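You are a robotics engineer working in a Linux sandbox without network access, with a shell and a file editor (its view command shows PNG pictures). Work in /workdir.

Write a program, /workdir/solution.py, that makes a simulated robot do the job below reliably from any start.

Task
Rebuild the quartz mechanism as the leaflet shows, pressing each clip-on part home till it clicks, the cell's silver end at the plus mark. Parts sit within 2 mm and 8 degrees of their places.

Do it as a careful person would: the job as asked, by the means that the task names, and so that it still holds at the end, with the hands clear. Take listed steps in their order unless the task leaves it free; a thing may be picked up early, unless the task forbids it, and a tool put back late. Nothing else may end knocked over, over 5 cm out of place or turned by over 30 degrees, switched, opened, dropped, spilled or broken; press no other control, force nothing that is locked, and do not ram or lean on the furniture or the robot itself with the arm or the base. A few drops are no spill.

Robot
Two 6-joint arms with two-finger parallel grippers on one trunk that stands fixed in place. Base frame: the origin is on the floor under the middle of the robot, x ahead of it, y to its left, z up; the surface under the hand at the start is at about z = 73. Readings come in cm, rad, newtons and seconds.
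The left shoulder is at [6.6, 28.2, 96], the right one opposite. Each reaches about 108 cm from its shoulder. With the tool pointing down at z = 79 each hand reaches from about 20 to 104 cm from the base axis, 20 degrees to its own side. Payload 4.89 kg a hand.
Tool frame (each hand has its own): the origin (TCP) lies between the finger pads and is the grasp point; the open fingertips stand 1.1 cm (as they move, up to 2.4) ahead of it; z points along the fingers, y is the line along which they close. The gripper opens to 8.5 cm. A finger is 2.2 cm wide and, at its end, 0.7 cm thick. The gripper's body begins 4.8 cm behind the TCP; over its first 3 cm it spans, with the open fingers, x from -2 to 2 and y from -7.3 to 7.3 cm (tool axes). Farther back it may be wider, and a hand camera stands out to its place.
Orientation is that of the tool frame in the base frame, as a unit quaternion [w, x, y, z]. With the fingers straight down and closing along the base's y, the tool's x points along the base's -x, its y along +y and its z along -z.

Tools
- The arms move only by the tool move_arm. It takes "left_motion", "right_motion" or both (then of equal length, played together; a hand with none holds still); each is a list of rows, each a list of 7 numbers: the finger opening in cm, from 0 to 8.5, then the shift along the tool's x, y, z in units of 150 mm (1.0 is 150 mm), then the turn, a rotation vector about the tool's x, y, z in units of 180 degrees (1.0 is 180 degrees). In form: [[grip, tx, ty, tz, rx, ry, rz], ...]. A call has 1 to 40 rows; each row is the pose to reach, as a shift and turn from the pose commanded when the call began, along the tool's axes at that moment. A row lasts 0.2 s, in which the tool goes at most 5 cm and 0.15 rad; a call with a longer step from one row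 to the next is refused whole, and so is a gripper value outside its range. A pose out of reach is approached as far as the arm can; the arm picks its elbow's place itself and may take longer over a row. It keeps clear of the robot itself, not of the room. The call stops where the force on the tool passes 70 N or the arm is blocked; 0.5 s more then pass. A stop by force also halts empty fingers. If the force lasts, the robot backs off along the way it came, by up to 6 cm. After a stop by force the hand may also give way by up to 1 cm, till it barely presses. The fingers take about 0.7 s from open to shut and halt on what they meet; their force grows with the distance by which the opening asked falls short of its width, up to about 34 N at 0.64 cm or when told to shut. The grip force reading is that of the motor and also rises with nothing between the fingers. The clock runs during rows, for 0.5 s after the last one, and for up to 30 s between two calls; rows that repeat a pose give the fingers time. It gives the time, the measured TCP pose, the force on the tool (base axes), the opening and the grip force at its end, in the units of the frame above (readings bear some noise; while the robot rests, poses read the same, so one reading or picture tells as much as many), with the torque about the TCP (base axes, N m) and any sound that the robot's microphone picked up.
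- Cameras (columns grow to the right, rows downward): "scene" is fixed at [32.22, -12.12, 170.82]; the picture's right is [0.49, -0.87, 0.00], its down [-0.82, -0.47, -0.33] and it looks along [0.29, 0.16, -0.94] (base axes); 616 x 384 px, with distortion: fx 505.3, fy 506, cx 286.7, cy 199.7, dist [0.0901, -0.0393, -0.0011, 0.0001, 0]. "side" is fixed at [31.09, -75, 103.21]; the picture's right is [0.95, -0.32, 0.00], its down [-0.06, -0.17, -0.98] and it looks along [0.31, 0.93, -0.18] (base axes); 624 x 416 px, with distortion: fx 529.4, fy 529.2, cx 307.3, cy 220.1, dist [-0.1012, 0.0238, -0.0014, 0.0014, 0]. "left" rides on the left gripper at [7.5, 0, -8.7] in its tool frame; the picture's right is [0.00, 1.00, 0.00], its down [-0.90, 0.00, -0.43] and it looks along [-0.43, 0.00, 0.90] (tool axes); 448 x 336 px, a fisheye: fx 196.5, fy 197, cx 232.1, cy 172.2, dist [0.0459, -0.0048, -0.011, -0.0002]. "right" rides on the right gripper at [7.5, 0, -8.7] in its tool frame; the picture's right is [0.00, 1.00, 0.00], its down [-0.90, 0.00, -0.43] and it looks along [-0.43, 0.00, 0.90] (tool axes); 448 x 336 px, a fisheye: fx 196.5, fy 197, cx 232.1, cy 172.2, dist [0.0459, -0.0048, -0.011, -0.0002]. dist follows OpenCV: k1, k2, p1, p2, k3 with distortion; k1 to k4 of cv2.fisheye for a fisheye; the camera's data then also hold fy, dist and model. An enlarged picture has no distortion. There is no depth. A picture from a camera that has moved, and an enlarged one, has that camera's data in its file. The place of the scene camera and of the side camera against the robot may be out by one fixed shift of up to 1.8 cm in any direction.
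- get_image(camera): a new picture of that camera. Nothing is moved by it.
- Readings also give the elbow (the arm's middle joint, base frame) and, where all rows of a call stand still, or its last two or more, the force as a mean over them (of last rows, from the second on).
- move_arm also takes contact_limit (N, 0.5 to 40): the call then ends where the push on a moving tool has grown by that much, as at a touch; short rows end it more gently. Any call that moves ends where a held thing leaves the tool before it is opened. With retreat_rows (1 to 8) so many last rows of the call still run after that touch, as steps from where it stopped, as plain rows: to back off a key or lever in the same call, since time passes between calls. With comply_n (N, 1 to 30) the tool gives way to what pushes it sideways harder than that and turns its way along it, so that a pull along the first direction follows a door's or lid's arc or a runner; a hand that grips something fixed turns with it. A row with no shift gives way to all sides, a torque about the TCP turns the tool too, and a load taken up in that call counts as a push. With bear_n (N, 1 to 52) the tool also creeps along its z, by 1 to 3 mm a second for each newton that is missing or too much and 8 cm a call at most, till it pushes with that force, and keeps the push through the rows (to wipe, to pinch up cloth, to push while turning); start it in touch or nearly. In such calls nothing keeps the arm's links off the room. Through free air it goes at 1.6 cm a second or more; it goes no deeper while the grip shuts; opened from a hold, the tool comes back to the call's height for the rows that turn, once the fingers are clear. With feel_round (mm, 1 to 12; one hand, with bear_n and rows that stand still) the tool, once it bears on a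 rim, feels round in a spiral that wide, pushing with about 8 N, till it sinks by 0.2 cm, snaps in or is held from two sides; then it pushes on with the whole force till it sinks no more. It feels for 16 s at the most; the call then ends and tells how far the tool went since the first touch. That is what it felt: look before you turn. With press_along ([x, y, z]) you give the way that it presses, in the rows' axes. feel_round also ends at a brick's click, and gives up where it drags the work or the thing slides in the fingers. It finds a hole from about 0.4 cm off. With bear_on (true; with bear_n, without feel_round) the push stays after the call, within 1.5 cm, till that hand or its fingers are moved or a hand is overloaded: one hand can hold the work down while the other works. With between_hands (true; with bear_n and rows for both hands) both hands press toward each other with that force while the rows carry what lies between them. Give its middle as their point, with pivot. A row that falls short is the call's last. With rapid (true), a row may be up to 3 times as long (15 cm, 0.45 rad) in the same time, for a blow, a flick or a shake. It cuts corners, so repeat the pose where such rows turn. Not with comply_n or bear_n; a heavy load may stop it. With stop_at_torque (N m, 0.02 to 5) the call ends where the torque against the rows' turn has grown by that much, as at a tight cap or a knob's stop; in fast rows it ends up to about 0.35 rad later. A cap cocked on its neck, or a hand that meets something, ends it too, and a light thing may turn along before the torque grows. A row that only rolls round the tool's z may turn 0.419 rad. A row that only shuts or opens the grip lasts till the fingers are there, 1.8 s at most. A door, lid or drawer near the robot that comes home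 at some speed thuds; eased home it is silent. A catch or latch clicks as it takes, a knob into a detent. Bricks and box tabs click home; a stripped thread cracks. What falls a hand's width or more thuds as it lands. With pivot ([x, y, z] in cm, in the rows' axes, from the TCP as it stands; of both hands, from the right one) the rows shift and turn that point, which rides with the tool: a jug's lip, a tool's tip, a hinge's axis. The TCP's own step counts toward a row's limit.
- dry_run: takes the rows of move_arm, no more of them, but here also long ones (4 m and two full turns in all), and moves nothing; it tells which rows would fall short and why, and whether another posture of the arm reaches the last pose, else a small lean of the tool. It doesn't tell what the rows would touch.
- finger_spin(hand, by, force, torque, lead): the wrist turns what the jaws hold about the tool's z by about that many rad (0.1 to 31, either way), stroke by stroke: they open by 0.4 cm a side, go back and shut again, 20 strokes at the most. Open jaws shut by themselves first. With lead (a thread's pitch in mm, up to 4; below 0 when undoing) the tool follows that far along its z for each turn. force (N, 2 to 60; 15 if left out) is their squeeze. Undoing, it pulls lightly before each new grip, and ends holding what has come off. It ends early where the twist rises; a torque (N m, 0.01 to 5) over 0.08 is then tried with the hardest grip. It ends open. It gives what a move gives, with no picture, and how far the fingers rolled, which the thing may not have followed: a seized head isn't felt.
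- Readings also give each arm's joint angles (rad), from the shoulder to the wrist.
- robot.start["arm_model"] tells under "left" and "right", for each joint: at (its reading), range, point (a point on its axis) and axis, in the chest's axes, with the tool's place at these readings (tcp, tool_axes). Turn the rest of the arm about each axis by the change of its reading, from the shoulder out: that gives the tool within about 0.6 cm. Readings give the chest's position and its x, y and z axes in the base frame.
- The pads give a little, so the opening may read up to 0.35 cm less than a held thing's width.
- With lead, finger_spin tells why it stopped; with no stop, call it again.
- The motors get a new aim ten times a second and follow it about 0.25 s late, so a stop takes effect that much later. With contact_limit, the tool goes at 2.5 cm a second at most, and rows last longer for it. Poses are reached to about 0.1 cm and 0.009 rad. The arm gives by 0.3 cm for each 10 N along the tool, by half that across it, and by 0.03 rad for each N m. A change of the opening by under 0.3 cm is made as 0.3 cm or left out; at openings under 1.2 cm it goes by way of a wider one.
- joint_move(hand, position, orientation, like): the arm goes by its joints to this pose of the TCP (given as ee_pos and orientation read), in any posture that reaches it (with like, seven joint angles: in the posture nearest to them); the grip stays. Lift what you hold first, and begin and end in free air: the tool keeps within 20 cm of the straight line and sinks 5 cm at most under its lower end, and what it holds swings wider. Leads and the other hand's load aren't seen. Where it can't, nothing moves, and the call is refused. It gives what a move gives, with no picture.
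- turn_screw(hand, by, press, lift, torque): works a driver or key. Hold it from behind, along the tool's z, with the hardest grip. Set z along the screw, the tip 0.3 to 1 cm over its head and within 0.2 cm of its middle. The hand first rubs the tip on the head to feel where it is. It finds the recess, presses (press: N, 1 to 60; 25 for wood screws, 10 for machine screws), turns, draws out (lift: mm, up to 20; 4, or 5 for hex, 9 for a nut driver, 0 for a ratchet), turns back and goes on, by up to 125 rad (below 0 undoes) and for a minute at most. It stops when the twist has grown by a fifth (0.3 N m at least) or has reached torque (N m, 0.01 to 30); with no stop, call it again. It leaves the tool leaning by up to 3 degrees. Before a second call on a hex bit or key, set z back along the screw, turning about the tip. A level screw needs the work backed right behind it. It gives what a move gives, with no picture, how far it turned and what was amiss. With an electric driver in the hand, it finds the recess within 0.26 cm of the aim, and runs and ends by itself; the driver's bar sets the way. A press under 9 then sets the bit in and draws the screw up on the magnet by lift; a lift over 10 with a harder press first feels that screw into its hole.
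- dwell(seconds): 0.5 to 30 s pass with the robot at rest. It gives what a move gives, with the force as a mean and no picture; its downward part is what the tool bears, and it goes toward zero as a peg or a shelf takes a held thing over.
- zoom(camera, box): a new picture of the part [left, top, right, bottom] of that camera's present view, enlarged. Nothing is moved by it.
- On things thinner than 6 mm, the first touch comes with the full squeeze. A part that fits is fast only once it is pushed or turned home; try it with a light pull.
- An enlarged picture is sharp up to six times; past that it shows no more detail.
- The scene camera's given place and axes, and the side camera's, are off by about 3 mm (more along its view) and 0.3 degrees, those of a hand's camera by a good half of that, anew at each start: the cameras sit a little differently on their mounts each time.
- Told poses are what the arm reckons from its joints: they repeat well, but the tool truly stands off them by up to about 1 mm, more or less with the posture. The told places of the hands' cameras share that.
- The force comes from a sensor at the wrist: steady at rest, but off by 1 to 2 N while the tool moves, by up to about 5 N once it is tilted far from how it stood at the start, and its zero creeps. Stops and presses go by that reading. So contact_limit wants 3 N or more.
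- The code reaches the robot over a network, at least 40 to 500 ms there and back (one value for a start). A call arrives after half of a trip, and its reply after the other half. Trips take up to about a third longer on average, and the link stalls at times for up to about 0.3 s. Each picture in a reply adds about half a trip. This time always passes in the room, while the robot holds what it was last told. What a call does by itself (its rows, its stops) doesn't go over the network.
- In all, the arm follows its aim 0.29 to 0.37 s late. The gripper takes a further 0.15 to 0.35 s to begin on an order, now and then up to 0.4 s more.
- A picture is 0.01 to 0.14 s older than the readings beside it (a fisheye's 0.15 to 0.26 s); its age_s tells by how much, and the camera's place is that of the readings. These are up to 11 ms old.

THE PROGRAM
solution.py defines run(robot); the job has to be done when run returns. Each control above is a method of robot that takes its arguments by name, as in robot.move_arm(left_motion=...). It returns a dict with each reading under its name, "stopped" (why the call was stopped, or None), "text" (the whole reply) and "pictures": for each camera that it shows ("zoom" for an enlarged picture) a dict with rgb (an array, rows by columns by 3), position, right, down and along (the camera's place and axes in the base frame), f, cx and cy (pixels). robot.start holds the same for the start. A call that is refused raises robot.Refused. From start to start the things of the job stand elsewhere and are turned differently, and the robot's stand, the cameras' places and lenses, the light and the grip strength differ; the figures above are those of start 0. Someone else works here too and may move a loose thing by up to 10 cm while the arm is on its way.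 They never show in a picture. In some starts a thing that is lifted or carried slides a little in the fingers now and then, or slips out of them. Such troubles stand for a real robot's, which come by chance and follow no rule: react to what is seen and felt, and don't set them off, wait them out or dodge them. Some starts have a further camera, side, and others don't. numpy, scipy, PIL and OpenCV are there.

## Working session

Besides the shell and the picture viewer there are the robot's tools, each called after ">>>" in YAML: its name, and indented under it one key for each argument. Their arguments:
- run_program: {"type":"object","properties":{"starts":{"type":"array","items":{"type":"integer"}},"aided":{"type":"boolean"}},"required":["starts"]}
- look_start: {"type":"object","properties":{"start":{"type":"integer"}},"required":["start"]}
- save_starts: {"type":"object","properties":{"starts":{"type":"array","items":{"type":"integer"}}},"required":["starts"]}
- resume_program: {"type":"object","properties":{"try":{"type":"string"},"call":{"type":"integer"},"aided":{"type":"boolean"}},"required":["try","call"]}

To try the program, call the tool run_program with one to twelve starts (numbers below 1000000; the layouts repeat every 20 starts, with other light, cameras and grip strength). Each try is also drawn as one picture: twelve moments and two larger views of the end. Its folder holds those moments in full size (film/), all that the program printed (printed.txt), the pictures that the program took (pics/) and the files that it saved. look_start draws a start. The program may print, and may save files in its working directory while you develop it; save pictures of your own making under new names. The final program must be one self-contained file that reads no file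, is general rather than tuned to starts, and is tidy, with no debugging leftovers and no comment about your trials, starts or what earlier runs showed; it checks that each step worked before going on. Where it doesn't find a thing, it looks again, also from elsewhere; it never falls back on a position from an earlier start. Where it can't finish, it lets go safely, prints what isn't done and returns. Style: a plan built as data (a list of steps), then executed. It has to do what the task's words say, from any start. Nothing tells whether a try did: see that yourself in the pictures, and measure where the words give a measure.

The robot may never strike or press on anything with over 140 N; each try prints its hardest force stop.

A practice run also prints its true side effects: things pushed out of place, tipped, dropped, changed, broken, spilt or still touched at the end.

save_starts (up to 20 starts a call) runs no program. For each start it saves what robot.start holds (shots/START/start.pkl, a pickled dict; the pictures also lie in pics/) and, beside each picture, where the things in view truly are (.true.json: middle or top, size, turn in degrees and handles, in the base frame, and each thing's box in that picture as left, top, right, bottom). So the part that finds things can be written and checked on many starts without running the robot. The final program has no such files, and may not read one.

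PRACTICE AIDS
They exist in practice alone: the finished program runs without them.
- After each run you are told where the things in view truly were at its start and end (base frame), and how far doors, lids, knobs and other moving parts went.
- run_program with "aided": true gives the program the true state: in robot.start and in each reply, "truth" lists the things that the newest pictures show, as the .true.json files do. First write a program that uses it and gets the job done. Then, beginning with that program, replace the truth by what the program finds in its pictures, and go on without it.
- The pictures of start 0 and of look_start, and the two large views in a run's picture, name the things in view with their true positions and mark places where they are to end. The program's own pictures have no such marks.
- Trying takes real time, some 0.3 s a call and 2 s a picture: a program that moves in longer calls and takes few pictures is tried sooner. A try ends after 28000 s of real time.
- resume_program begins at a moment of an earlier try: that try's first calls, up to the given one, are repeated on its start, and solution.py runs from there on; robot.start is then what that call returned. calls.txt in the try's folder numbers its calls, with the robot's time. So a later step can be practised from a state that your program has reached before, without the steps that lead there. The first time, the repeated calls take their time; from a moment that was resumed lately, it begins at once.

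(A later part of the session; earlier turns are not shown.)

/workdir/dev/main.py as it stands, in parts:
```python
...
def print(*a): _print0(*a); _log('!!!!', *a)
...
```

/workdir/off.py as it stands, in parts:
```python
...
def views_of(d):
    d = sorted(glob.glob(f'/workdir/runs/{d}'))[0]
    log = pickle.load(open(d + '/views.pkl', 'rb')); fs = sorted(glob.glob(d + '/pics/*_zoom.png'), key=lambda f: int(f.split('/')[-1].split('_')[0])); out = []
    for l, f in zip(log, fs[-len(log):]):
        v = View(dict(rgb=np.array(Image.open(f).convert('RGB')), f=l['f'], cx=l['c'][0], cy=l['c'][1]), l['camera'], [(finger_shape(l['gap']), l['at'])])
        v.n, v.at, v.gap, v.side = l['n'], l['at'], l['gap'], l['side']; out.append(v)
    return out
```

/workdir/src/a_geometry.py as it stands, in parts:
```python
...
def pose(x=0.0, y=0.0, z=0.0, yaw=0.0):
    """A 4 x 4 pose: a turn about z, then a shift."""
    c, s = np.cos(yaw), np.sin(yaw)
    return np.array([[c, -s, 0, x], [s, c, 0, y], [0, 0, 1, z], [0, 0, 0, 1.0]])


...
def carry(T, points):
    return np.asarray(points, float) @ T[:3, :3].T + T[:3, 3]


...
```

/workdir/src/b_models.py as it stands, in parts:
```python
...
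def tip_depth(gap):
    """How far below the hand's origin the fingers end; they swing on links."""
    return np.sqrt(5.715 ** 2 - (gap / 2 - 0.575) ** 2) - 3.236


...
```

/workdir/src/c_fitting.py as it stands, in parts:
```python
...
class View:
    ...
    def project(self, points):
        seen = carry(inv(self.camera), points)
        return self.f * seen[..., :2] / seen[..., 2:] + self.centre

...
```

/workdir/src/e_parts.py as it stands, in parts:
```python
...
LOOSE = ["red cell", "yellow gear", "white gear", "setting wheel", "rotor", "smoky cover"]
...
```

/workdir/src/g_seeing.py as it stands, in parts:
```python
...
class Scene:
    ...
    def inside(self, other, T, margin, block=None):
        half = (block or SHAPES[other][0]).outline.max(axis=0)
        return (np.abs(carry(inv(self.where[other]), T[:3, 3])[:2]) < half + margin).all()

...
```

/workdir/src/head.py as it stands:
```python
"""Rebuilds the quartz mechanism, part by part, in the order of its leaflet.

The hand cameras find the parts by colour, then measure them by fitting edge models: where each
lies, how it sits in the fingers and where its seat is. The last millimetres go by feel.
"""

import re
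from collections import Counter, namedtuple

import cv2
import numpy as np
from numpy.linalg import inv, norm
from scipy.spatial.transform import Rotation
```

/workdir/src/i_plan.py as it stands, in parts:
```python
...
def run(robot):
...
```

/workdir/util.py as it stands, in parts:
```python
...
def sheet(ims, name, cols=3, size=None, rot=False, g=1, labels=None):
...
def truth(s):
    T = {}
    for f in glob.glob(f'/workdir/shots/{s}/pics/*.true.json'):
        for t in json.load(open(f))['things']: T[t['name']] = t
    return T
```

```bash
cd /workdir && cat src/h_work.py src/i_plan.py dev/main.py
```

```text
# ---------------------------------------------------------------- the work

TRAVEL, LOOKOUT = 83.4, 109.0


class Workshop:
    """The steps of the job. Each raises Trouble if it did not work."""

    def __init__(self, robot):
        self.hands = [Hand(robot, side) for side in ("right", "left")]
        self.scene, self.hand = Scene(), None
        self.held = self.source = self.backing = None

    # ---- getting about

    def travel(self, hand, goal, **options):
        """To a pose from above, keeping low and going round the leaflet."""
        start, end = above(hand.aim, TRAVEL), above(goal, TRAVEL)
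        leaflet, back = self.scene.leaflet(), -self.scene.where["leaflet"][:3, 1]
        needed = min(2.5, *(clearance(leaflet, T, 0, 8.5) - 0.2 for T in (start, end)))
        detours = [[twist(far * back) @ T for T in ends]
                   for far in (6, 12, 20) for ends in ([start], [end], [start, end])]
        for detour in ([], *detours, [above(start, LOOKOUT), above(end, LOOKOUT)]):
            route = [start, *detour, end]
            if all(clearance(leaflet, T, 0, 8.5) > needed
                   for a, b in zip(route, route[1:]) for T in hand.line(a, b, 2.0)):
                break
        hand.go(*route, goal, **options)

    def park(self, hand):
        self.travel(hand, pose(42, 42 * hand.sign, 103, np.pi))

    def choose_hand(self, name):
        """Takes the arm that has to stretch least, and gets the other one out of its way."""
        places = [self.scene.where[name][:2, 3], self.scene.where["housing"][:2, 3]]

        def stretch(hand):
            across = max(-hand.sign * places[0][1] - 20, 0)
            return max(norm(place - hand.pivot) for place in places) + 20 * across - 4 * (hand is self.hand)

        chosen = min(self.hands, key=stretch)
        if self.hand not in (None, chosen):
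            self.park(self.hand)
        self.hand = chosen
        return chosen

    def clear_hands(self, _=None):
        if self.hand:
            self.park(self.hand)
        self.hand = None

    # ---- looking round

    def check_cameras(self, _):
        for hand in self.hands:
            for x in (49.5, 45, 54, 41):
                hand.go(above(hand.aim, LOOKOUT), pose(x, 4 + 20 * hand.sign, LOOKOUT, np.pi), grip=2.0, rest=3)
                if hand.calibrate():
                    break

    def survey(self, wanted=None):
        """Looks over the whole bench, and again from elsewhere if something is missing."""
        self.clear_hands()
        for ahead, aside in ((0, 0), (-4, 7), (3, -5)):
            views = []
            for hand in self.hands:
                y = 4 + hand.sign * (20 + aside)
                for x in (49.5 + ahead, 75 + ahead):
                    hand.go(above(hand.aim, LOOKOUT), pose(x, y, LOOKOUT, np.pi), grip=8.5, rest=4)
                    views += [hand.look((x + dx, y + dy, TABLE), 13.5) for dx in (-12.5, 8.5) for dy in (-11.5, 11.5)]
                hand.go(pose(42, 42 * hand.sign, LOOKOUT, np.pi))
            missing = [name for name in self.scene.read_plan(TablePlan(views)) if name == wanted or name not in PARTS]
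            if not missing:
                return
        raise Trouble("not found: " + ", ".join(missing))

    def locate_housing(self, _):
        hand, housing = self.choose_hand("housing"), self.scene.where["housing"]
        self.travel(hand, housing @ hand_at(tips(0, 0, 7.5, -90), 8.5), grip=8.5, rest=3)
        self.scene.measure_housing([hand.look(housing[:3, 3], 8)])

    # ---- taking a part

    def grasp_of(self, name):
        """The hand's pose for taking a part, the opening to come with, and the part's pose in the hand."""
        part, T, hand = PARTS[name], self.scene.where[name], self.hand
        if part.teeth is not None:
            grips = [pose(yaw=turn - yaw_of(T)) @ part.grip for turn in np.radians(np.arange(0, 360, 10))]
        elif name in ("red cell", "smoky cover"):
            grips = [part.grip, part.grip @ pose(yaw=np.pi)]
        else:
            grips = [part.grip]
        T = T if name == "red cell" else pose(*T[:3, 3], yaw_of(T))
        near, leaflet = self.scene.obstacles(name), self.scene.leaflet()
        near = near[norm(near[:, :2] - T[:2, 3], axis=1) < 12]

        def merit(choice):
            grasp, opening, _ = choice
            room = min(clearance(near, grasp, part.width, opening), clearance(leaflet, grasp, 0, 3) - 1, 0.6)
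            wrist = abs(hand.twist_of(grasp))
            return room + 0.4 * (opening - part.width) - 0.1 * wrist - 5 * (wrist > 2.85)

        return max(((T @ hand_at(grip, part.width), min(part.width + more, 8.5), inv(hand_at(grip, part.width)))
                    for grip in grips for more in (1.0, 0.6)), key=merit)

    def sight(self, name):
        """Goes over a part and measures it; surveys the bench again if it is gone."""
        for _ in range(3):
            if name in self.scene.where:
                hand = self.choose_hand(name)
                for higher in (0, 1.5):
                    grasp = self.grasp_of(name)[0]
                    hover = above(pose(z=2.5) @ grasp, TABLE + 7.6)
                    self.travel(hand, pose(z=higher) @ hover, grip=8.5 if PARTS[name].width > 2 else 3.0, rest=3)
                    if self.scene.measure(name, hand.look(self.scene.middle(name), radius_of(name) + 1.5 + higher)):
                        return hand
            self.survey(name)
        raise Trouble(f"the {name} is not to be found")

    def take(self, name):
        if self.held is not None:
            return
        part, hand = PARTS[name], self.sight(name)
        grasp, opening, held = self.grasp_of(name)
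        if abs(wrap(yaw_of(grasp) - yaw_of(hand.aim))) > 0.25:
            self.travel(hand, above(grasp, TABLE + 7.6))
        hand.go(above(grasp, hand.aim[2, 3]), grip=opening)
        ready = pose(z=1.3) @ grasp
        if hand.aim[2, 3] - ready[2, 3] > 1.6 and hand.lower(ready):
            raise Trouble(f"the way down to the {name} is blocked")
        hand.settle(ready, 0.1)
        if hand.lower(grasp) and hand.at[2, 3] > grasp[2, 3] + 0.2:
            raise Trouble(f"the fingers met something over the {name}")
        if abs(hand.at[2, 3] - grasp[2, 3]) > 0.08:
            hand.send([pose(z=np.clip(grasp[2, 3] - hand.at[2, 3], -0.2, 0.2)) @ hand.aim] * 2)
        hand.fingers(0)
        if not hand.holds(part.width):
            raise Trouble(f"the fingers missed the {name}")
        self.source, hand.clicked = hand.at, False
        self.held = twist(carry(inv(hand.at), grasp[:3, 3]) * (1, 0, 1)) @ held @ part.hang
        self.scene.board_of.pop(name, None)
        hand.rise(2.5, rest=3)
        self.look_in_hand(name)

    def look_in_hand(self, name):
        hand = self.hand
        if not hand.holds(PARTS[name].width):
            raise Trouble(f"the {name} is not in the fingers")
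        view = hand.look(carry(hand.at @ self.held, (0, 0, 0.4)), radius_of(name) + 1.5)
        self.held = self.scene.measure_held(name, hand, self.held, view)
        return view

    # ---- fitting it

    def seated_hand(self, name, housing):
        """The hand's pose when the part that it holds is home."""
        part, held = PARTS[name], self.held
        if part.teeth is not None:
            held = held @ pose(yaw=-yaw_of(held) - yaw_of(part.grip))
        return housing @ part.seat @ inv(held)

    def insert(self, name):
        """Sets the part on its pins or into its slot, feeling round the place that the camera gives."""
        part, hand, scene = PARTS[name], self.hand, self.scene
        hover = max(part.entry + 0.5, {"stator plate": 2.6, "rotor": 2.6, "smoky cover": 3.2}.get(name, 0))
        self.travel(hand, pose(z=hover) @ self.seated_hand(name, scene.where["housing"]), rest=3)
        views = [hand.look(scene.where["housing"][:3, 3], 7.5), self.look_in_hand(name)]
        home = self.seated_hand(name, scene.measure_housing(views, [(SHAPES[name], hand.at @ self.held)]))
        ready = pose(z=part.entry + 0.25) @ home
        if hover > part.entry + 0.8:
            hand.go(above(home, hand.aim[2, 3]))
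            if hand.lower(ready):
                raise Trouble(f"the way down is blocked for the {name}")
        hand.settle(ready, 0.07)
        ways = [(0, 1), (0, -1)] if name in SLOTS else [(0, 1), (0.87, -0.5), (-0.87, -0.5)]
        for x, y in [(0, 0)] * 2 + [far * np.array(way) for far in (0.07, -0.13) for way in ways]:
            aside = twist(home[:3, :3] @ (x, y, 0)) @ home
            hand.send([pose(z=part.entry + up) @ aside for up in (0.25, 0.25, 0.05, -0.1, -0.25, -0.45, -0.45)])
            if not hand.holds(part.width):
                raise Trouble(f"the {name} left the fingers")
            if hand.clicked or hand.at[2, 3] - home[2, 3] < part.entry - 0.17:
                break
            hand.send([pose(z=0.7) @ hand.aim])
        else:
            raise Trouble(f"the {name} does not go in")
        end = twist((*(0.012 * hand.force[:2]), part.drop + 0.45 - part.entry)) @ hand.aim
        if end[2, 3] < hand.aim[2, 3] - 0.3:
            hand.lower(end, 8.0)
        else:
            hand.send([end] * 2)

    def back_up(self, name):
        """The other hand holds the housing down by its cover."""
        other = next(hand for hand in self.hands if hand is not self.hand)
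        touch = self.scene.where["housing"] @ hand_at(tips(-3 * other.sign, -3, 2.5, -90, roll=35 * other.sign), 0)
        other.go(pose(z=3.4) @ touch @ pose(z=15), grip=0)
        self.backing = other
        other.go(pose(z=1.4) @ touch, step=2.5, rest=1)
        if not other.lower(pose(z=-0.3) @ touch):
            raise Trouble("the other hand does not feel the cover")
        other.send([pose(z=-0.25) @ other.aim] * 3)

    def stand_back(self, _=None):
        if self.backing:
            other, self.backing = self.backing, None
            other.go(pose(z=1.5) @ other.aim, pose(z=1.5) @ other.aim @ pose(z=15))
            self.park(other)

    def press_held(self, name):
        self.hand.press(24)

    def release(self, name):
        self.hand.let_go()
        self.held, self.scene.where[name] = None, self.scene.seat(name)
        self.hand.rise(3.0)

    def press_home(self, name):
        """If it has not clicked yet, shut fingers press on its middle."""
        hand = self.hand
        if not hand.clicked:
            touch = self.scene.seat(name) @ hand_at(PARTS[name].push, 0)
            hand.go(above(hand.aim, touch[2, 3] + 3), pose(z=3) @ touch, grip=0)
            hand.settle(pose(z=1) @ touch)
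            hand.lower(pose(z=-0.3) @ touch)
            hand.press(44)
            hand.rise(3.0)
        if not hand.clicked:
            raise Trouble(f"the {name} did not click")

    def inspect(self, name):
        hand, seat = self.hand, self.scene.seat(name)
        hand.go(hand.aim, grip=8.5, rest=4)
        seen = self.scene.is_seated(name, hand.look(carry(seat, (0, 0, 0.4)), radius_of(name) + 1.5))
        if not (seen or hand.clicked):
            raise Trouble(f"the {name} is not in its seat")
        self.scene.placed.append(name)

    # ---- after trouble

    def recover(self, name):
        """Lifts the hands clear; a part that is not properly held is let go."""
        self.stand_back()
        hand = self.hand
        if hand:
            if not (self.held is not None and hand.holds(PARTS[name].width)):
                self.held = None
                if hand.grip == 0:
                    hand.let_go()
            hand.rise(max(TRAVEL - hand.aim[2, 3], 1.0), rest=1)

    def put_back(self, name):
        """Sets what is still held down where it came from."""
        if self.held is not None:
            self.travel(self.hand, pose(z=2.5) @ self.source)
            self.hand.lower(self.source)
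            self.hand.let_go()
            self.held = None
            self.hand.rise(3.0)
# ---------------------------------------------------------------- the plan

Step = namedtuple("Step", "action subject")
ATTEMPTS = 5


def make_plan():
    """The steps in order. After trouble, work goes back to the first step with the same subject."""
    plan = [Step("check_cameras", "cameras"), Step("survey", "bench"), Step("locate_housing", "bench")]
    for name, part in PARTS.items():
        actions = [("take", True), ("insert", True), ("back_up", part.backed), ("press_held", part.clips),
                   ("release", True), ("press_home", part.clips), ("stand_back", part.backed), ("inspect", True)]
        plan += [Step(action, name) for action, needed in actions if needed]
    return plan + [Step("clear_hands", "hands")]


def run(robot):
    shop, plan, failures = Workshop(robot), make_plan(), Counter()

    def attempt(action, subject):
        try:
            getattr(shop, action)(subject)
            return True
        except (Trouble, robot.Refused) as trouble:
            print(f"{action} ({subject}): {trouble}")
            return False

    index = 0
    while index < len(plan):
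        action, subject = plan[index]
        if attempt(action, subject):
            index += 1
            continue
        failures[subject] += 1
        attempt("recover", subject)
        if failures[subject] == ATTEMPTS:
            attempt("put_back", subject)
            attempt("clear_hands", subject)
            break
        index = [step.subject for step in plan].index(subject)
    left = [name for name in PARTS if name not in shop.scene.placed]
    print("Not fitted: " + ", ".join(left) if left else "The mechanism is rebuilt.")

# ======== development wrapper
import time as _time, pickle as _pickle, sys as _sys, traceback as _tb
from PIL import Image as _Image
_LOG, _OUT = [], open('log.txt', 'w', buffering=1)
_print0 = print
def _log(*a): _print0(*a, file=_OUT)
def print(*a): _print0(*a); _log('!!!!', *a)
class Traced:
    def __init__(s, robot):
        s._r = robot; s.start = robot.start; s.Refused = robot.Refused; s.n = 0; s.t = 0
    def __getattr__(s, name):
        f = getattr(s._r, name)
        def call(**kw):
            rep = f(**kw); s.n += 1
            if name == 'move_arm':
                side = 'left' if 'left_motion' in kw else 'right'; s.t = rep['clock']
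                rows = kw.get(side + '_motion'); opt = ' '.join(f'{k[:3]}{v}' for k, v in kw.items() if 'motion' not in k)
                extra = [l[:l.find(';')] if l.startswith('stopped') else l for l in rep['text'].splitlines() if not l.startswith(('left', 'right', 'clock', 'chest')) and l.strip()]
                _log(f" c{s.n} t{rep['clock']:.0f} {side[0]} n{len(rows)} g{rows[-1][0]:.2f} {opt} -> {rep[side+'_ee_pos']} gap {rep[side+'_finger_gap']} F {rep.get(side+'_mean force', rep[side+'_contact_force'])}", ' | '.join(extra)[:260])
            elif 'heard' in rep['text'].lower(): _log(' c%d' % s.n, name, 'HEARD', rep['text'][-200:])
            return rep
        return call
_fit0, _count = fit, [0]
def _overlay(v, items, shades=(), scale=2):
    im = cv2.resize((255 * (v.rgb / 255.) ** 0.7).astype(np.uint8), None, fx=scale, fy=scale, interpolation=cv2.INTER_CUBIC)
    for k, (shape, T) in enumerate(items):
        E = v.outline(shape, T, shades, 3)
        if not len(E): continue
        uv = np.round((v.trace(E, T)[0] + .5) * scale - .5).astype(int); im[uv[:, 1], uv[:, 0]] = im[uv[:, 1], uv[:, 0] + 1] = (0, 255, 0)
    return im[::-1, ::-1]
def _name(shape):
    return 'housing' if shape is HOUSING else 'hole' if shape is COVER_HOLE else next((k for k, v in SHAPES.items() if v is shape), 'other')
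_FITS = []
def fit(shape, T, views, play, shades=(), **kw):
    out = _fit0(shape, T, views, play, shades, **kw); _count[0] += 1
    F = kw.get('frame', T); d = untwist(inv(F) @ out.pose @ inv(T) @ F); dp = F[:3, :3].T @ (out.pose[:3, 3] - T[:3, 3])
    _log(f"   fit{_count[0]} {_name(shape)} {_sys._getframe(1).f_code.co_qualname.split('.')[1]} pic{[getattr(v,'n','?') for v in views]} sup {out.support:.2f} at {out.pose[:3,3].round(3)} yaw {np.degrees(yaw_of(out.pose)):.1f} d {dp.round(2)} r {np.degrees(d[3:]).round(1)}")
    _FITS.append((_count[0], shape if _name(shape) == 'other' else _name(shape), out.pose, [v.n for v in views], [(_name(s), P) for s, P in shades if _name(s) != 'other']))
    return out
_look0 = Hand.look
def _look(self, *a, **k):
    v = _look0(self, *a, **k); v.n = self.robot.n
    _LOG.append(dict(n=v.n, side=self.side, at=self.at, gap=self.gap, camera=v.camera, f=v.f, c=v.centre, row=v.finger_row))
    return v
Hand.look = _look
_find0 = TablePlan.find
def _find(self, mark):
    f = _find0(self, mark); _log('   find', next((k for k, v in MARKS.items() if v is mark), 'board'), round(f.support, 2), f.pose[:3, 3].round(1), round(np.degrees(yaw_of(f.pose)))); return f
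TablePlan.find = _find
_held0 = Scene.measure_held
def _held(self, name, hand, held, view):
    out = _held0(self, name, hand, held, view); _log('   HELD', name, out[:3, 3].round(3), 'change', (out - held)[:3, 3].round(3), 'tilt', np.degrees(np.arcsin(out[:2, 2])).round(1)); return out
Scene.measure_held = _held
_seated0 = Workshop.seated_hand
def _seated(self, name, housing):
    out = _seated0(self, name, housing); _log('   HOME', out[:3, 3].round(3)); return out
Workshop.seated_hand = _seated
def _state(shop):
    return dict(n=shop.hands[0].robot.n, scene=shop.scene.__dict__, hands=[{k: v for k, v in h.__dict__.items() if k != 'robot'} for h in shop.hands], hand=shop.hands.index(shop.hand) if shop.hand else None,
                rest={k: v for k, v in shop.__dict__.items() if k not in ('hands', 'scene', 'hand', 'backing')})
def _save():
    _pickle.dump(_LOG, open('views.pkl', 'wb'))
    _pickle.dump([(i, s if isinstance(s, str) else 'other', P, n, sh) for i, s, P, n, sh in _FITS], open('fits.pkl', 'wb'))
def _wrap(action):
    f = getattr(Workshop, action)
    def g(self, subject=None):
        if _sys._getframe(1).f_code.co_name == 'attempt':
            r = self.hands[0].robot; _log(f'== {action} {subject} c{r.n} t{r.t:.0f}')
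            if action == 'take': _pickle.dump(_state(self), open(f'ck{r.n}.pkl', 'wb')); _save()
        return f(self, subject)
    setattr(Workshop, action, g)
for _a in {s.action for s in make_plan()} | {'recover', 'put_back'}: _wrap(_a)
np.set_printoptions(suppress=True)
_run0, _init0, _plan0 = run, Workshop.__init__, make_plan
def run(robot):
    global make_plan
    robot = Traced(robot)
    if RESUME:
        st = _pickle.load(open(RESUME, 'rb')); robot.n = st['n']
        def init(self, robot):
            self.hands = [Hand.__new__(Hand) for _ in range(2)]; self.scene = Scene(); self.scene.__dict__.update(st['scene']); self.__dict__.update(st['rest']); self.backing = None
            for h, d in zip(self.hands, st['hands']): h.__dict__.update(d); h.robot = robot
            self.hand = None if st['hand'] is None else self.hands[st['hand']]
        Workshop.__init__ = init
        make_plan = lambda: [s for s in _plan0()[3:] if s.subject not in st['scene']['placed']]
    try: _run0(robot)
    except Exception: _log(_tb.format_exc()); raise
    finally: _save(); _print0('sim time', robot.t, 'cpu', round(_time.process_time()))
RESUME = None
```

```bash
cd /workdir && cat sm.py show.py brief.py off.py util.py build.py; cat m14.py | head -60; ls runs
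```

```text
"""sm.py RUN: per-part summary of logs. fields: arm, sight support, in-hand supports, biggest in-hand change at hover, housing support, probes, snap force, seated support/offset"""
import sys,glob,re,numpy as np
def parse(d):
    parts=[];cur=None;act=None
    for l in open(d+'/log.txt'):
        m=re.match(r'== (\w+) (.*) c(\d+) t(\d+)',l)
        if m:
            act=m[1]
            if act=='take': cur=dict(name=m[2],c=int(m[3]),t=int(m[4]),probes=0,sight=[],held=[],hs=[],hous=[],F=0,snap=None,notes=[],hole=[],seat=None,arm='?',last=None); parts.append(cur)
            continue
        if cur is None: continue
        if l.startswith('!!!!'): cur['notes'].append(l[5:].strip()[:70])
        m=re.match(r'\s+fit(\d+) (.*?) (measure\w*|is_seated) pic\[.*?\] sup (\S+) at \[(.*?)\] yaw (\S+) d \[(.*?)\]',l)
        if m:
            sup=float(m[4]); k=m[3]
            if m[2]=='hole': cur['hole'].append(sup)
            elif k in('measure','measure_in_slot'): cur['sight'].append(sup)
            elif k=='measure_held': cur['hs'].append(sup)
            elif k=='measure_housing': cur['hous'].append(sup)
            elif k=='is_seated': cur['seat']=sup
        m=re.match(r'\s+HELD .*change \[(.*?)\] tilt \[(.*?)\]',l)
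        if m: cur['held'].append((np.array(m[1].split(),float),np.array(m[2].split(),float)))
        m=re.match(r' c(\d+) t(\d+) (\w) n(\d+) .*F \[(.*?)\](.*)',l)
        if m:
            F=float(m[5].split(',')[2]); cur['t1']=int(m[2])
            if act=='insert': cur['arm']=m[3]; cur['probes']+=m[4]=='7' and ' g0.00' in l and cur['hous']!=[]
            if 'heard' in m[6]:
                cur['snap']=f"{act[:7]}{max(F,cur['last'] or 0):.0f}" if 'snap' in m[6] else cur['snap']
                if m[6].strip()!='heard: snap' and 'heard: snap' not in m[6]: cur['notes'].append(m[6].strip()[:60])
            if 'stopped' in m[6] and 'as was asked' not in m[6]: cur['notes'].append(f'c{m[1]} '+m[6].strip()[:70])
            cur['last']=F
    return parts
if __name__=='__main__':
  full='-v' in sys.argv
  for d in sorted(glob.glob(f'/workdir/runs/{sys.argv[1]}*'),key=lambda d:int(d.split('start')[1])):
    P=parse(d); out=[]
    for p in P:
        ch=max([np.abs(h[0]).max() for h in p['held'][1:]],default=0); ch0=np.abs(p['held'][0][0]).max() if p['held'] else 0
        hs=[p['hs'][i] for i in range(0,len(p['hs']),3)]; s=max(p['sight'],default=0)
        odd=p['notes'] or p['probes']>2 or ch>.05 or ch0>.16 or (p['sight'] and s<.55) or min(hs,default=1)<.5 or min(p['hous'],default=1)<.55 or (p['seat'] or 0)<.45 or (p['hole'] and abs(p['hole'][0]-p['hole'][1])<.3) or (p['snap'] or '').startswith('press_h') and float(p['snap'][7:])>33
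        if full or odd: out.append(f"  c{p['c']} {p['name'][:8]} {p['arm']} see{s:.2f}{p['hole'] or ''} held{hs} ch{ch0:.2f}/{ch:.2f} H{p['hous']} probes{p['probes']} {p['snap'] or ''} seat{p['seat']} {' | '.join(p['notes'])}")
    print(d.split('/')[-1],'probes',''.join(str(p['probes']) for p in P)); print('\n'.join(out))
"""show.py RUN fit ids -> v/a.png overlays"""
import sys
from off import *
def fits_of(run):
    d=sorted(glob.glob(f'/workdir/runs/{run}*'))[0]; V={v.n:v for v in views_of(d.split('/')[-1])}
    sh=lambda n: HOUSING if n=='housing' else COVER_HOLE if n=='hole' else SHAPES.get(n)
    return {i:(n,sh(n),P,[V[k] for k in ns],[(sh(a),b) for a,b in shades]) for i,n,P,ns,shades in pickle.load(open(d+'/fits.pkl','rb'))},V
def overlay(v,shape,T,shades=(),scale=2):
    im=cv2.resize((255*(v.rgb/255.)**0.7).astype(np.uint8),None,fx=scale,fy=scale,interpolation=cv2.INTER_CUBIC)
    E=v.outline(shape,T,shades,4) if shape else []
    if len(E):
        uv=np.round((v.trace(E,T)[0]+.5)*scale-.5).astype(int)
        for a in (0,1):
            for b in (0,1): im[uv[:,1]+a,uv[:,0]+b]=(0,255,0)
    return im[::-1,::-1]
if __name__=='__main__':
    ims=[];lab=[];run=None
    for a in sys.argv[1:]:
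        if '_' in a: F,V=fits_of(a); run=a; continue
        if a[0]=='p': ims.append(overlay(V[int(a[1:])],None,None))
        else: n,s,P,vs,shades=F[int(a)]; ims.append(overlay(vs[-1],s,P,shades))
        lab.append(run[9:]+':'+a)
    n=len(ims); cols=n if n<=3 else 2 if n==4 else 3 if n<=9 else 4
    sheet(ims,'a',cols,{1:896,2:700,3:520,4:400}[cols],labels=lab)
import sys,glob,re
d=sorted(glob.glob(f'/workdir/runs/{sys.argv[1]}*'))[0]
a,b=(int(sys.argv[2]),int(sys.argv[3])) if len(sys.argv)>3 else (0,10**9)
n=0
for l in open(d+'/log.txt'):
    m=re.match(r' c(\d+)',l)
    if m: n=int(m[1])
    if not a<=n<=b: continue
    if m and len(sys.argv)<=3 and not re.search(r'\] \w',l.split(' F ')[-1].replace('stopped in row','')): continue
    print(l.rstrip()[:230].replace('the force on the tool changed by as much as was asked','touch'))
"""offline helpers: exec src, load logged views"""
import glob, pickle, numpy as np
from util import *
exec(open('/workdir/src/head.py').read() + ''.join('\n' + open(p).read() for p in sorted(glob.glob('/workdir/src/?_*.py'))))
np.set_printoptions(suppress=True, precision=3, linewidth=170)
def views_of(d):
    d = sorted(glob.glob(f'/workdir/runs/{d}'))[0]
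    log = pickle.load(open(d + '/views.pkl', 'rb')); fs = sorted(glob.glob(d + '/pics/*_zoom.png'), key=lambda f: int(f.split('/')[-1].split('_')[0])); out = []
    for l, f in zip(log, fs[-len(log):]):
        v = View(dict(rgb=np.array(Image.open(f).convert('RGB')), f=l['f'], cx=l['c'][0], cy=l['c'][1]), l['camera'], [(finger_shape(l['gap']), l['at'])])
        v.n, v.at, v.gap, v.side = l['n'], l['at'], l['gap'], l['side']; out.append(v)
    return out
import glob, json, numpy as np, cv2
from PIL import Image
def load(f):
    c = json.load(open(f[:-4] + '.json'))
    c = {k: (np.array(v) if isinstance(v, list) else v) for k, v in c.items()}
    c['rgb'] = np.array(Image.open(f).convert('RGB')); c['file'] = f
    return c
def pics(run, pat='zoom'):
    return [load(f) for f in sorted(glob.glob(f'/workdir/runs/{run}*/pics/*{pat}.png'))]
def gam(im, g=0.6):
    return (255 * (im / 255.) ** g).astype(np.uint8)
def sheet(ims, name, cols=3, size=None, rot=False, g=1, labels=None):
    out = []
    size = size or (ims[0].shape[1], ims[0].shape[0])
    if np.isscalar(size): size = (size, size)
    for i, im in enumerate(ims):
        if im.dtype != np.uint8: im = np.clip(im, 0, 255).astype(np.uint8)
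        if im.ndim == 2: im = np.dstack([im] * 3)
        if rot: im = im[::-1, ::-1]
        im = cv2.resize(gam(im, g), size, interpolation=cv2.INTER_CUBIC if size[0] > im.shape[1] else cv2.INTER_AREA).copy()
        cv2.putText(im, str(labels[i] if labels else i), (4, 16), 0, 0.55, (0, 255, 255), 2)
        out.append(im)
    while len(out) % cols: out.append(np.zeros_like(out[0]))
    Image.fromarray(np.vstack([np.hstack(out[i:i + cols]) for i in range(0, len(out), cols)])).save(f'/workdir/v/{name}.png')
def truth(s):
    T = {}
    for f in glob.glob(f'/workdir/shots/{s}/pics/*.true.json'):
        for t in json.load(open(f))['things']: T[t['name']] = t
    return T
"""build.py [dev files...]: solution.py from src (+ dev wrappers)"""
import sys, glob
parts=['src/head.py']+sorted(glob.glob('src/?_*.py'))+['dev/%s.py'%a for a in sys.argv[1:]]
text=open(parts[0]).read()+''.join('\n\n'+open(p).read() for p in parts[1:])
compile(text,'solution.py','exec'); open('solution.py','w').write(text); print(len(text.splitlines()),'lines')
from off import *
import sys,time
def survey(V):
    for v in V: v.finger_row=v.project(carry(v.at,(1.2,0,-tip_depth(v.gap)-.1)))[1]
    plan=TablePlan(V); out={}
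    for n in ['housing','leaflet','parts board','gear board','red cell','yellow gear','white gear','setting wheel','rotor','smoky cover']:
        m=board_mark(n,BOARDS[n]) if n in BOARDS else MARKS[n]
        f=out[n]=plan.find(m)
        ol=[o for t,o in m.patches if t!='wood']+([oblong(-1.4,1.4,4,5.9),oblong(-7.2,7.2,-5.35,5.35)] if n=='housing' else [])+([SLOTS[k][0].outline+BOARDS[n][k][:2] for k in SLOTS] if n=='parts board' else [])
        plan.erase(ol,f.pose)
        out[n+'2']=plan.find(m).support if n not in ('housing','leaflet','parts board','gear board') else 0
    return out
for s in map(int,sys.argv[1:]):
    t0=time.time(); V=views_of(f'024_start{s}')[2:]; out=survey([v for i,v in enumerate(V) if i%5<4]); T=truth(s); line=[]
    for n,f in out.items():
        if n.endswith('2'): continue
        ref={'parts board':('copper coil',),'gear board':('blue gear',)}.get(n)
        P=f.pose@pose(*BOARDS[n][ref[0]]) if ref else f.pose; t=T.get(ref[0] if ref else n)
        e=f' e{norm(P[:2,3]-t["centre"][:2]):.1f} z{P[2,3]-t["foot_top_z"][0]:.0f}'+(f' a{np.degrees(wrap(yaw_of(P)-np.radians(t["yaw"]),np.pi if "cover" in n else 2*np.pi)):.0f}' if n in('parts board','gear board','red cell','smoky cover') else '') if t else f' {P[:2,3].round(1)} {np.degrees(yaw_of(P)):.0f}'
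        line.append(f'{n[:4]} {f.support:.2f}'+(f'/{out[n+"2"]:.2f}' if out[n+'2'] else '')+e)
    print(s,f'{time.time()-t0:.0f}s',' | '.join(line))
002_start0
003_start0
004_start0
005_start0
006_start0
007_start0
008_start0
009_start0
010_start0
011_start0
012_start0
013_start0
014_start0
015_start0
016_start0
017_start0
018_start0
019_start0
020_start0
021_start0
022_start0
023_start0
024_start0
024_start1
024_start2
024_start3
024_start4
024_start5
024_start6
024_start7
024_start8
024_start9
025_start0
025_start1
025_start2
025_start3
025_start5
026_start0
026_start1
026_start10
026_start2
026_start3
026_start4
026_start6
026_start7
026_start8
026_start9
```

```bash
cd /workdir && cat > m16.py <<'EOF'
from off import *
import sys,time
def survey_views(run):
    d=sorted(glob.glob(f'/workdir/runs/{run}'))[0]
    V=views_of(run); 
    for v in V: v.finger_row=v.project(carry(v.at,(1.2,0,-tip_depth(v.gap)-.1)))[1]
    if run.startswith('024'): return [v for i,v in enumerate(V[2:]) if i%5<4]
    k=next(i for i,v in enumerate(V) if v.gap>8); return V[k:k+16]
if __name__=='__main__':
  for s in range(20):
    T=truth(s); h=T.get('housing') or next(t for n,t in T.items() if 'hous' in n or 'base' in n)
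    H=pose(*h['centre'][:2],0,np.radians(h['yaw']))
    print(s,np.round(h['centre'][:2]),round(h['yaw']),' '.join(f"{n[:5]}{np.round(T[n]['centre'][:2]).astype(int).tolist()}" for n in LOOSE if n in T))
  print(T.keys())
EOF
python3 m16.py; grep -h "find rotor" runs/026_start*/log.txt | head -40
```

```text
   find rotor 0.84 [39. 48. 73.] 0
   find rotor 0.77 [39.2 48.  73. ] 0
   find rotor 0.77 [39.2 48.  73. ] 0
   find rotor 0.77 [39.2 48.  73. ] 0
   find rotor 0.83 [39.2 47.3 74. ] 0
   find rotor 0.77 [39.2 48.  73. ] 0
   find rotor 0.77 [39.2 47.5 74. ] 0
   find rotor 0.77 [39.2 47.3 74. ] 0
   find rotor 0.76 [39.2 48.  73. ] 0
   find rotor 0.83 [39.2 47.3 74. ] 0
   find rotor 0.85 [39.2 47.3 74. ] 0
   find rotor 0.85 [39.2 47.3 74. ] 0
   find rotor 0.86 [39.2 47.3 74. ] 0
   find rotor 0.77 [39.2 48.  73. ] 0
   find rotor 0.77 [39.2 48.2 73. ] 0
   find rotor 0.85 [39.2 47.3 74. ] 0
   find rotor 0.77 [29.3 23.  73. ] 0
   find rotor 0.81 [ 29.5 -17.8  73. ] 0
   find rotor 0.81 [ 29.3 -18.   73. ] 0
   find rotor 0.8 [ 29.5 -17.8  73. ] 0
   find rotor 0.81 [ 29.3 -17.8  73. ] 0
   find rotor 0.8 [ 29.5 -17.8  73. ] 0
   find rotor 0.8 [ 29.3 -17.8  73. ] 0
   find rotor 0.8 [ 29.5 -18.   73. ] 0
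   find rotor 0.8 [ 29.3 -17.8  73. ] 0
   find rotor 0.78 [ 29.5 -17.8  73. ] 0
   find rotor 0.8 [ 29.3 -18.   73. ] 0
   find rotor 0.81 [ 29.5 -17.8  73. ] 0
   find rotor 0.81 [ 29.3 -18.   73. ] 0
   find rotor 0.81 [ 29.5 -17.8  73. ] 0
   find rotor 0.81 [ 29.5 -18.   73. ] 0
   find rotor 0.81 [ 29.5 -18.   73. ] 0
   find rotor 0.9 [78.5 -9.2 73. ] 0
   find rotor 0.81 [ 29.5 -18.   73. ] 0
   find rotor 0.81 [ 29.5 -18.   73. ] 0
   find rotor 0.81 [ 29.3 -18.   73. ] 0
   find rotor 0.81 [ 29.3 -18.   73. ] 0
   find rotor 0.81 [ 29.3 -18.   73. ] 0
   find rotor 0.81 [ 29.3 -18.   73. ] 0
   find rotor 0.81 [ 29.5 -18.   73. ] 0Traceback (most recent call last):
  File "/workdir/m16.py", line 11, in <module>
    T=truth(s); h=T.get('housing') or next(t for n,t in T.items() if 'hous' in n or 'base' in n)
                                      ~~~~^^^^^^^^^^^^^^^^^^^^^^^^^^^^^^^^^^^^^^^^^^^^^^^^^^^^^^
StopIteration
```

```bash
cd /workdir && python3 -c "
from off import *
for s in range(20):
    T=truth(s)
    if s==0: print(list(T)); print(T['rotor'])
    print(s,' '.join(f\"{n[:5]}{np.round(T[n]['centre'][:2]).astype(int).tolist()}\" for n in LOOSE if n in T))
"; grep -h "find housing" runs/026_start*/log.txt | head -40
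```

```text
['stator plate', 'copper coil', 'rotor', 'white gear', 'yellow gear', 'blue gear', 'red gear', 'green gear', 'circuit card', 'bridge plate', 'gold contact', 'silver contact', 'smoky cover', 'setting wheel', 'hanger plate', 'red cell']
{'name': 'rotor', 'centre': [56.8, 2.9, 73.9], 'size': [0.9, 0.9, 1.9], 'yaw': -164.0, 'tilt': 0, 'foot_top_z': [73.0, 74.9]}
0 red c[42, 6] yello[67, 24] white[58, 0] setti[82, -18] rotor[57, 3] smoky[51, 6]
1 red c[36, -10] yello[58, 19] white[38, 17] setti[37, -27] rotor[35, -2] smoky[42, 38]
2 red c[34, -21] yello[61, 27] white[37, 10] setti[60, -8] rotor[45, -4] smoky[35, -2]
3 red c[62, -28] yello[68, 27] white[75, 3] setti[44, 10] rotor[53, 21] smoky[48, -10]
4 red c[35, -17] yello[32, 10] white[64, 20] setti[39, 0] rotor[62, 10] smoky[39, 21]
5 red c[64, -15] yello[72, 34] white[67, -1] setti[59, 4] rotor[78, 24] smoky[59, 13]
6 red c[47, -6] yello[70, 18] white[59, 40] setti[75, -17] rotor[74, 1] smoky[52, 21]
7 red c[70, -30] yello[83, 14] white[73, 34] setti[55, -28] rotor[66, 0] smoky[60, 7]
8 red c[55, -17] yello[44, 4] white[51, 34] setti[75, -4] rotor[54, 1] smoky[45, -22]
9 red c[44, 9] yello[66, 24] white[39, 4] setti[43, -2] rotor[64, 17] smoky[40, 19]
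10 red c[55, -31] yello[77, 14] white[69, -11] setti[60, -10] rotor[79, -9] smoky[52, -19]
11 red c[35, -19] yello[38, 12] white[62, 7] setti[43, -1] rotor[51, 38] smoky[64, 30]
12 red c[54, -11] yello[55, 36] white[46, 14] setti[80, -21] rotor[60, 38] smoky[45, -14]
13 red c[67, -1] yello[52, 17] white[57, 40] setti[57, 13] rotor[65, 18] smoky[50, -19]
14 red c[41, -7] yello[70, 24] white[46, 36] setti[50, 7] rotor[66, 34] smoky[41, 8]
15 red c[49, -24] yello[37, 29] white[36, 5] setti[51, -32] rotor[42, -2] smoky[40, 9]
16 red c[57, -5] yello[53, 21] white[60, 8] setti[88, -23] rotor[59, 31] smoky[63, 21]
17 red c[36, -27] yello[39, 22] white[61, 14] setti[61, -20] rotor[33, -4] smoky[38, -9]
18 red c[54, -11] yello[80, 15] white[57, 16] setti[84, -17] rotor[82, -4] smoky[58, 2]
19 red c[46, -18] yello[47, 29] white[65, 38] setti[39, -3] rotor[38, 18] smoky[44, 18]
   find housing 0.6 [63.7  7.7 73. ] -90
   find housing 0.68 [53.8  2.8 74. ] -90
   find housing 0.62 [69.  -2.3 73. ] -90
   find housing 0.69 [54.   2.7 74. ] -90
   find housing 0.62 [63.8  2.7 74. ] -90
   find housing 0.65 [53.8  7.7 73. ] -90
   find housing 0.66 [63.7  7.7 74. ] -90
   find housing 0.65 [74.2  2.8 73. ] -90
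   find housing 0.64 [63.8  7.7 74. ] -90
   find housing 0.7 [54.2 12.5 74. ] -90
```

View /workdir/start0/pics/000_scene.png

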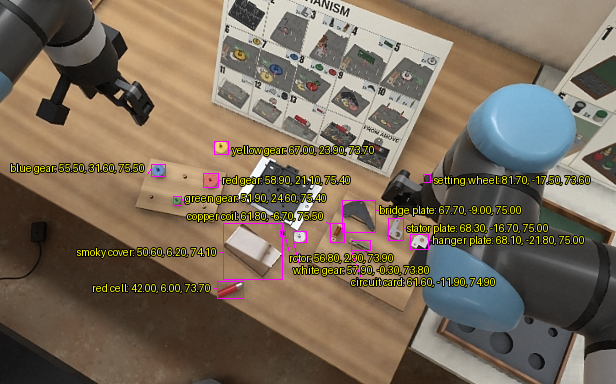

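```bash
cd /workdir && cat > m17.py <<'EOF'
from m16 import *
run=sys.argv[1]; V=survey_views(run); ims=[]; lab=[]
for a in sys.argv[2:]:
    x,y=map(float,a.split(','))
    for v in V:
        p=v.project(np.array([x,y,73.5]))
        if v.inside(p,-3):
            im=v.rgb.copy(); cv2.circle(im,tuple(np.round(p).astype(int)),14,(0,255,0),1); ims.append(im); lab.append(f'{v.n} {a}')
print(len(ims),V[0].rgb.shape)
sheet(ims,'a',min(len(ims),3),448,rot=True,g=.7,labels=lab)
EOF
python3 m17.py 026_start0 39.2,48 56.8,2.9; for s in 0 1 2 7 8 9; do echo $s; grep -h "find rotor" runs/026_start$s/log.txt | sort | uniq -c | sort -rn | head -3; done
```

```text
5 (448, 448, 3)
0
      5    find rotor 0.77 [39.2 48.  73. ] 0
      3    find rotor 0.85 [39.2 47.3 74. ] 0
      2    find rotor 0.83 [39.2 47.3 74. ] 0
1
      3    find rotor 0.81 [ 29.5 -17.8  73. ] 0
      2    find rotor 0.81 [ 29.5 -18.   73. ] 0
      2    find rotor 0.81 [ 29.3 -18.   73. ] 0
2
      6    find rotor 0.81 [ 29.3 -18.   73. ] 0
      5    find rotor 0.81 [ 29.5 -18.   73. ] 0
      3    find rotor 0.81 [ 29.3 -18.2  73. ] 0
7
      1    find rotor 0.53 [93.2 -1.2 74. ] 0
8
      2    find rotor 0.85 [39.3 47.5 74. ] 0
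      1    find rotor 0.85 [39.3 47.7 74. ] 0
      1    find rotor 0.84 [39.3 47.5 74. ] 0
9
      9    find rotor 0.81 [ 29.5 -18.   73. ] 0
      2    find rotor 0.77 [ 29.5 -18.   73. ] 0
      1    find rotor 0.85 [ 29.5 -18.   73. ] 0
```

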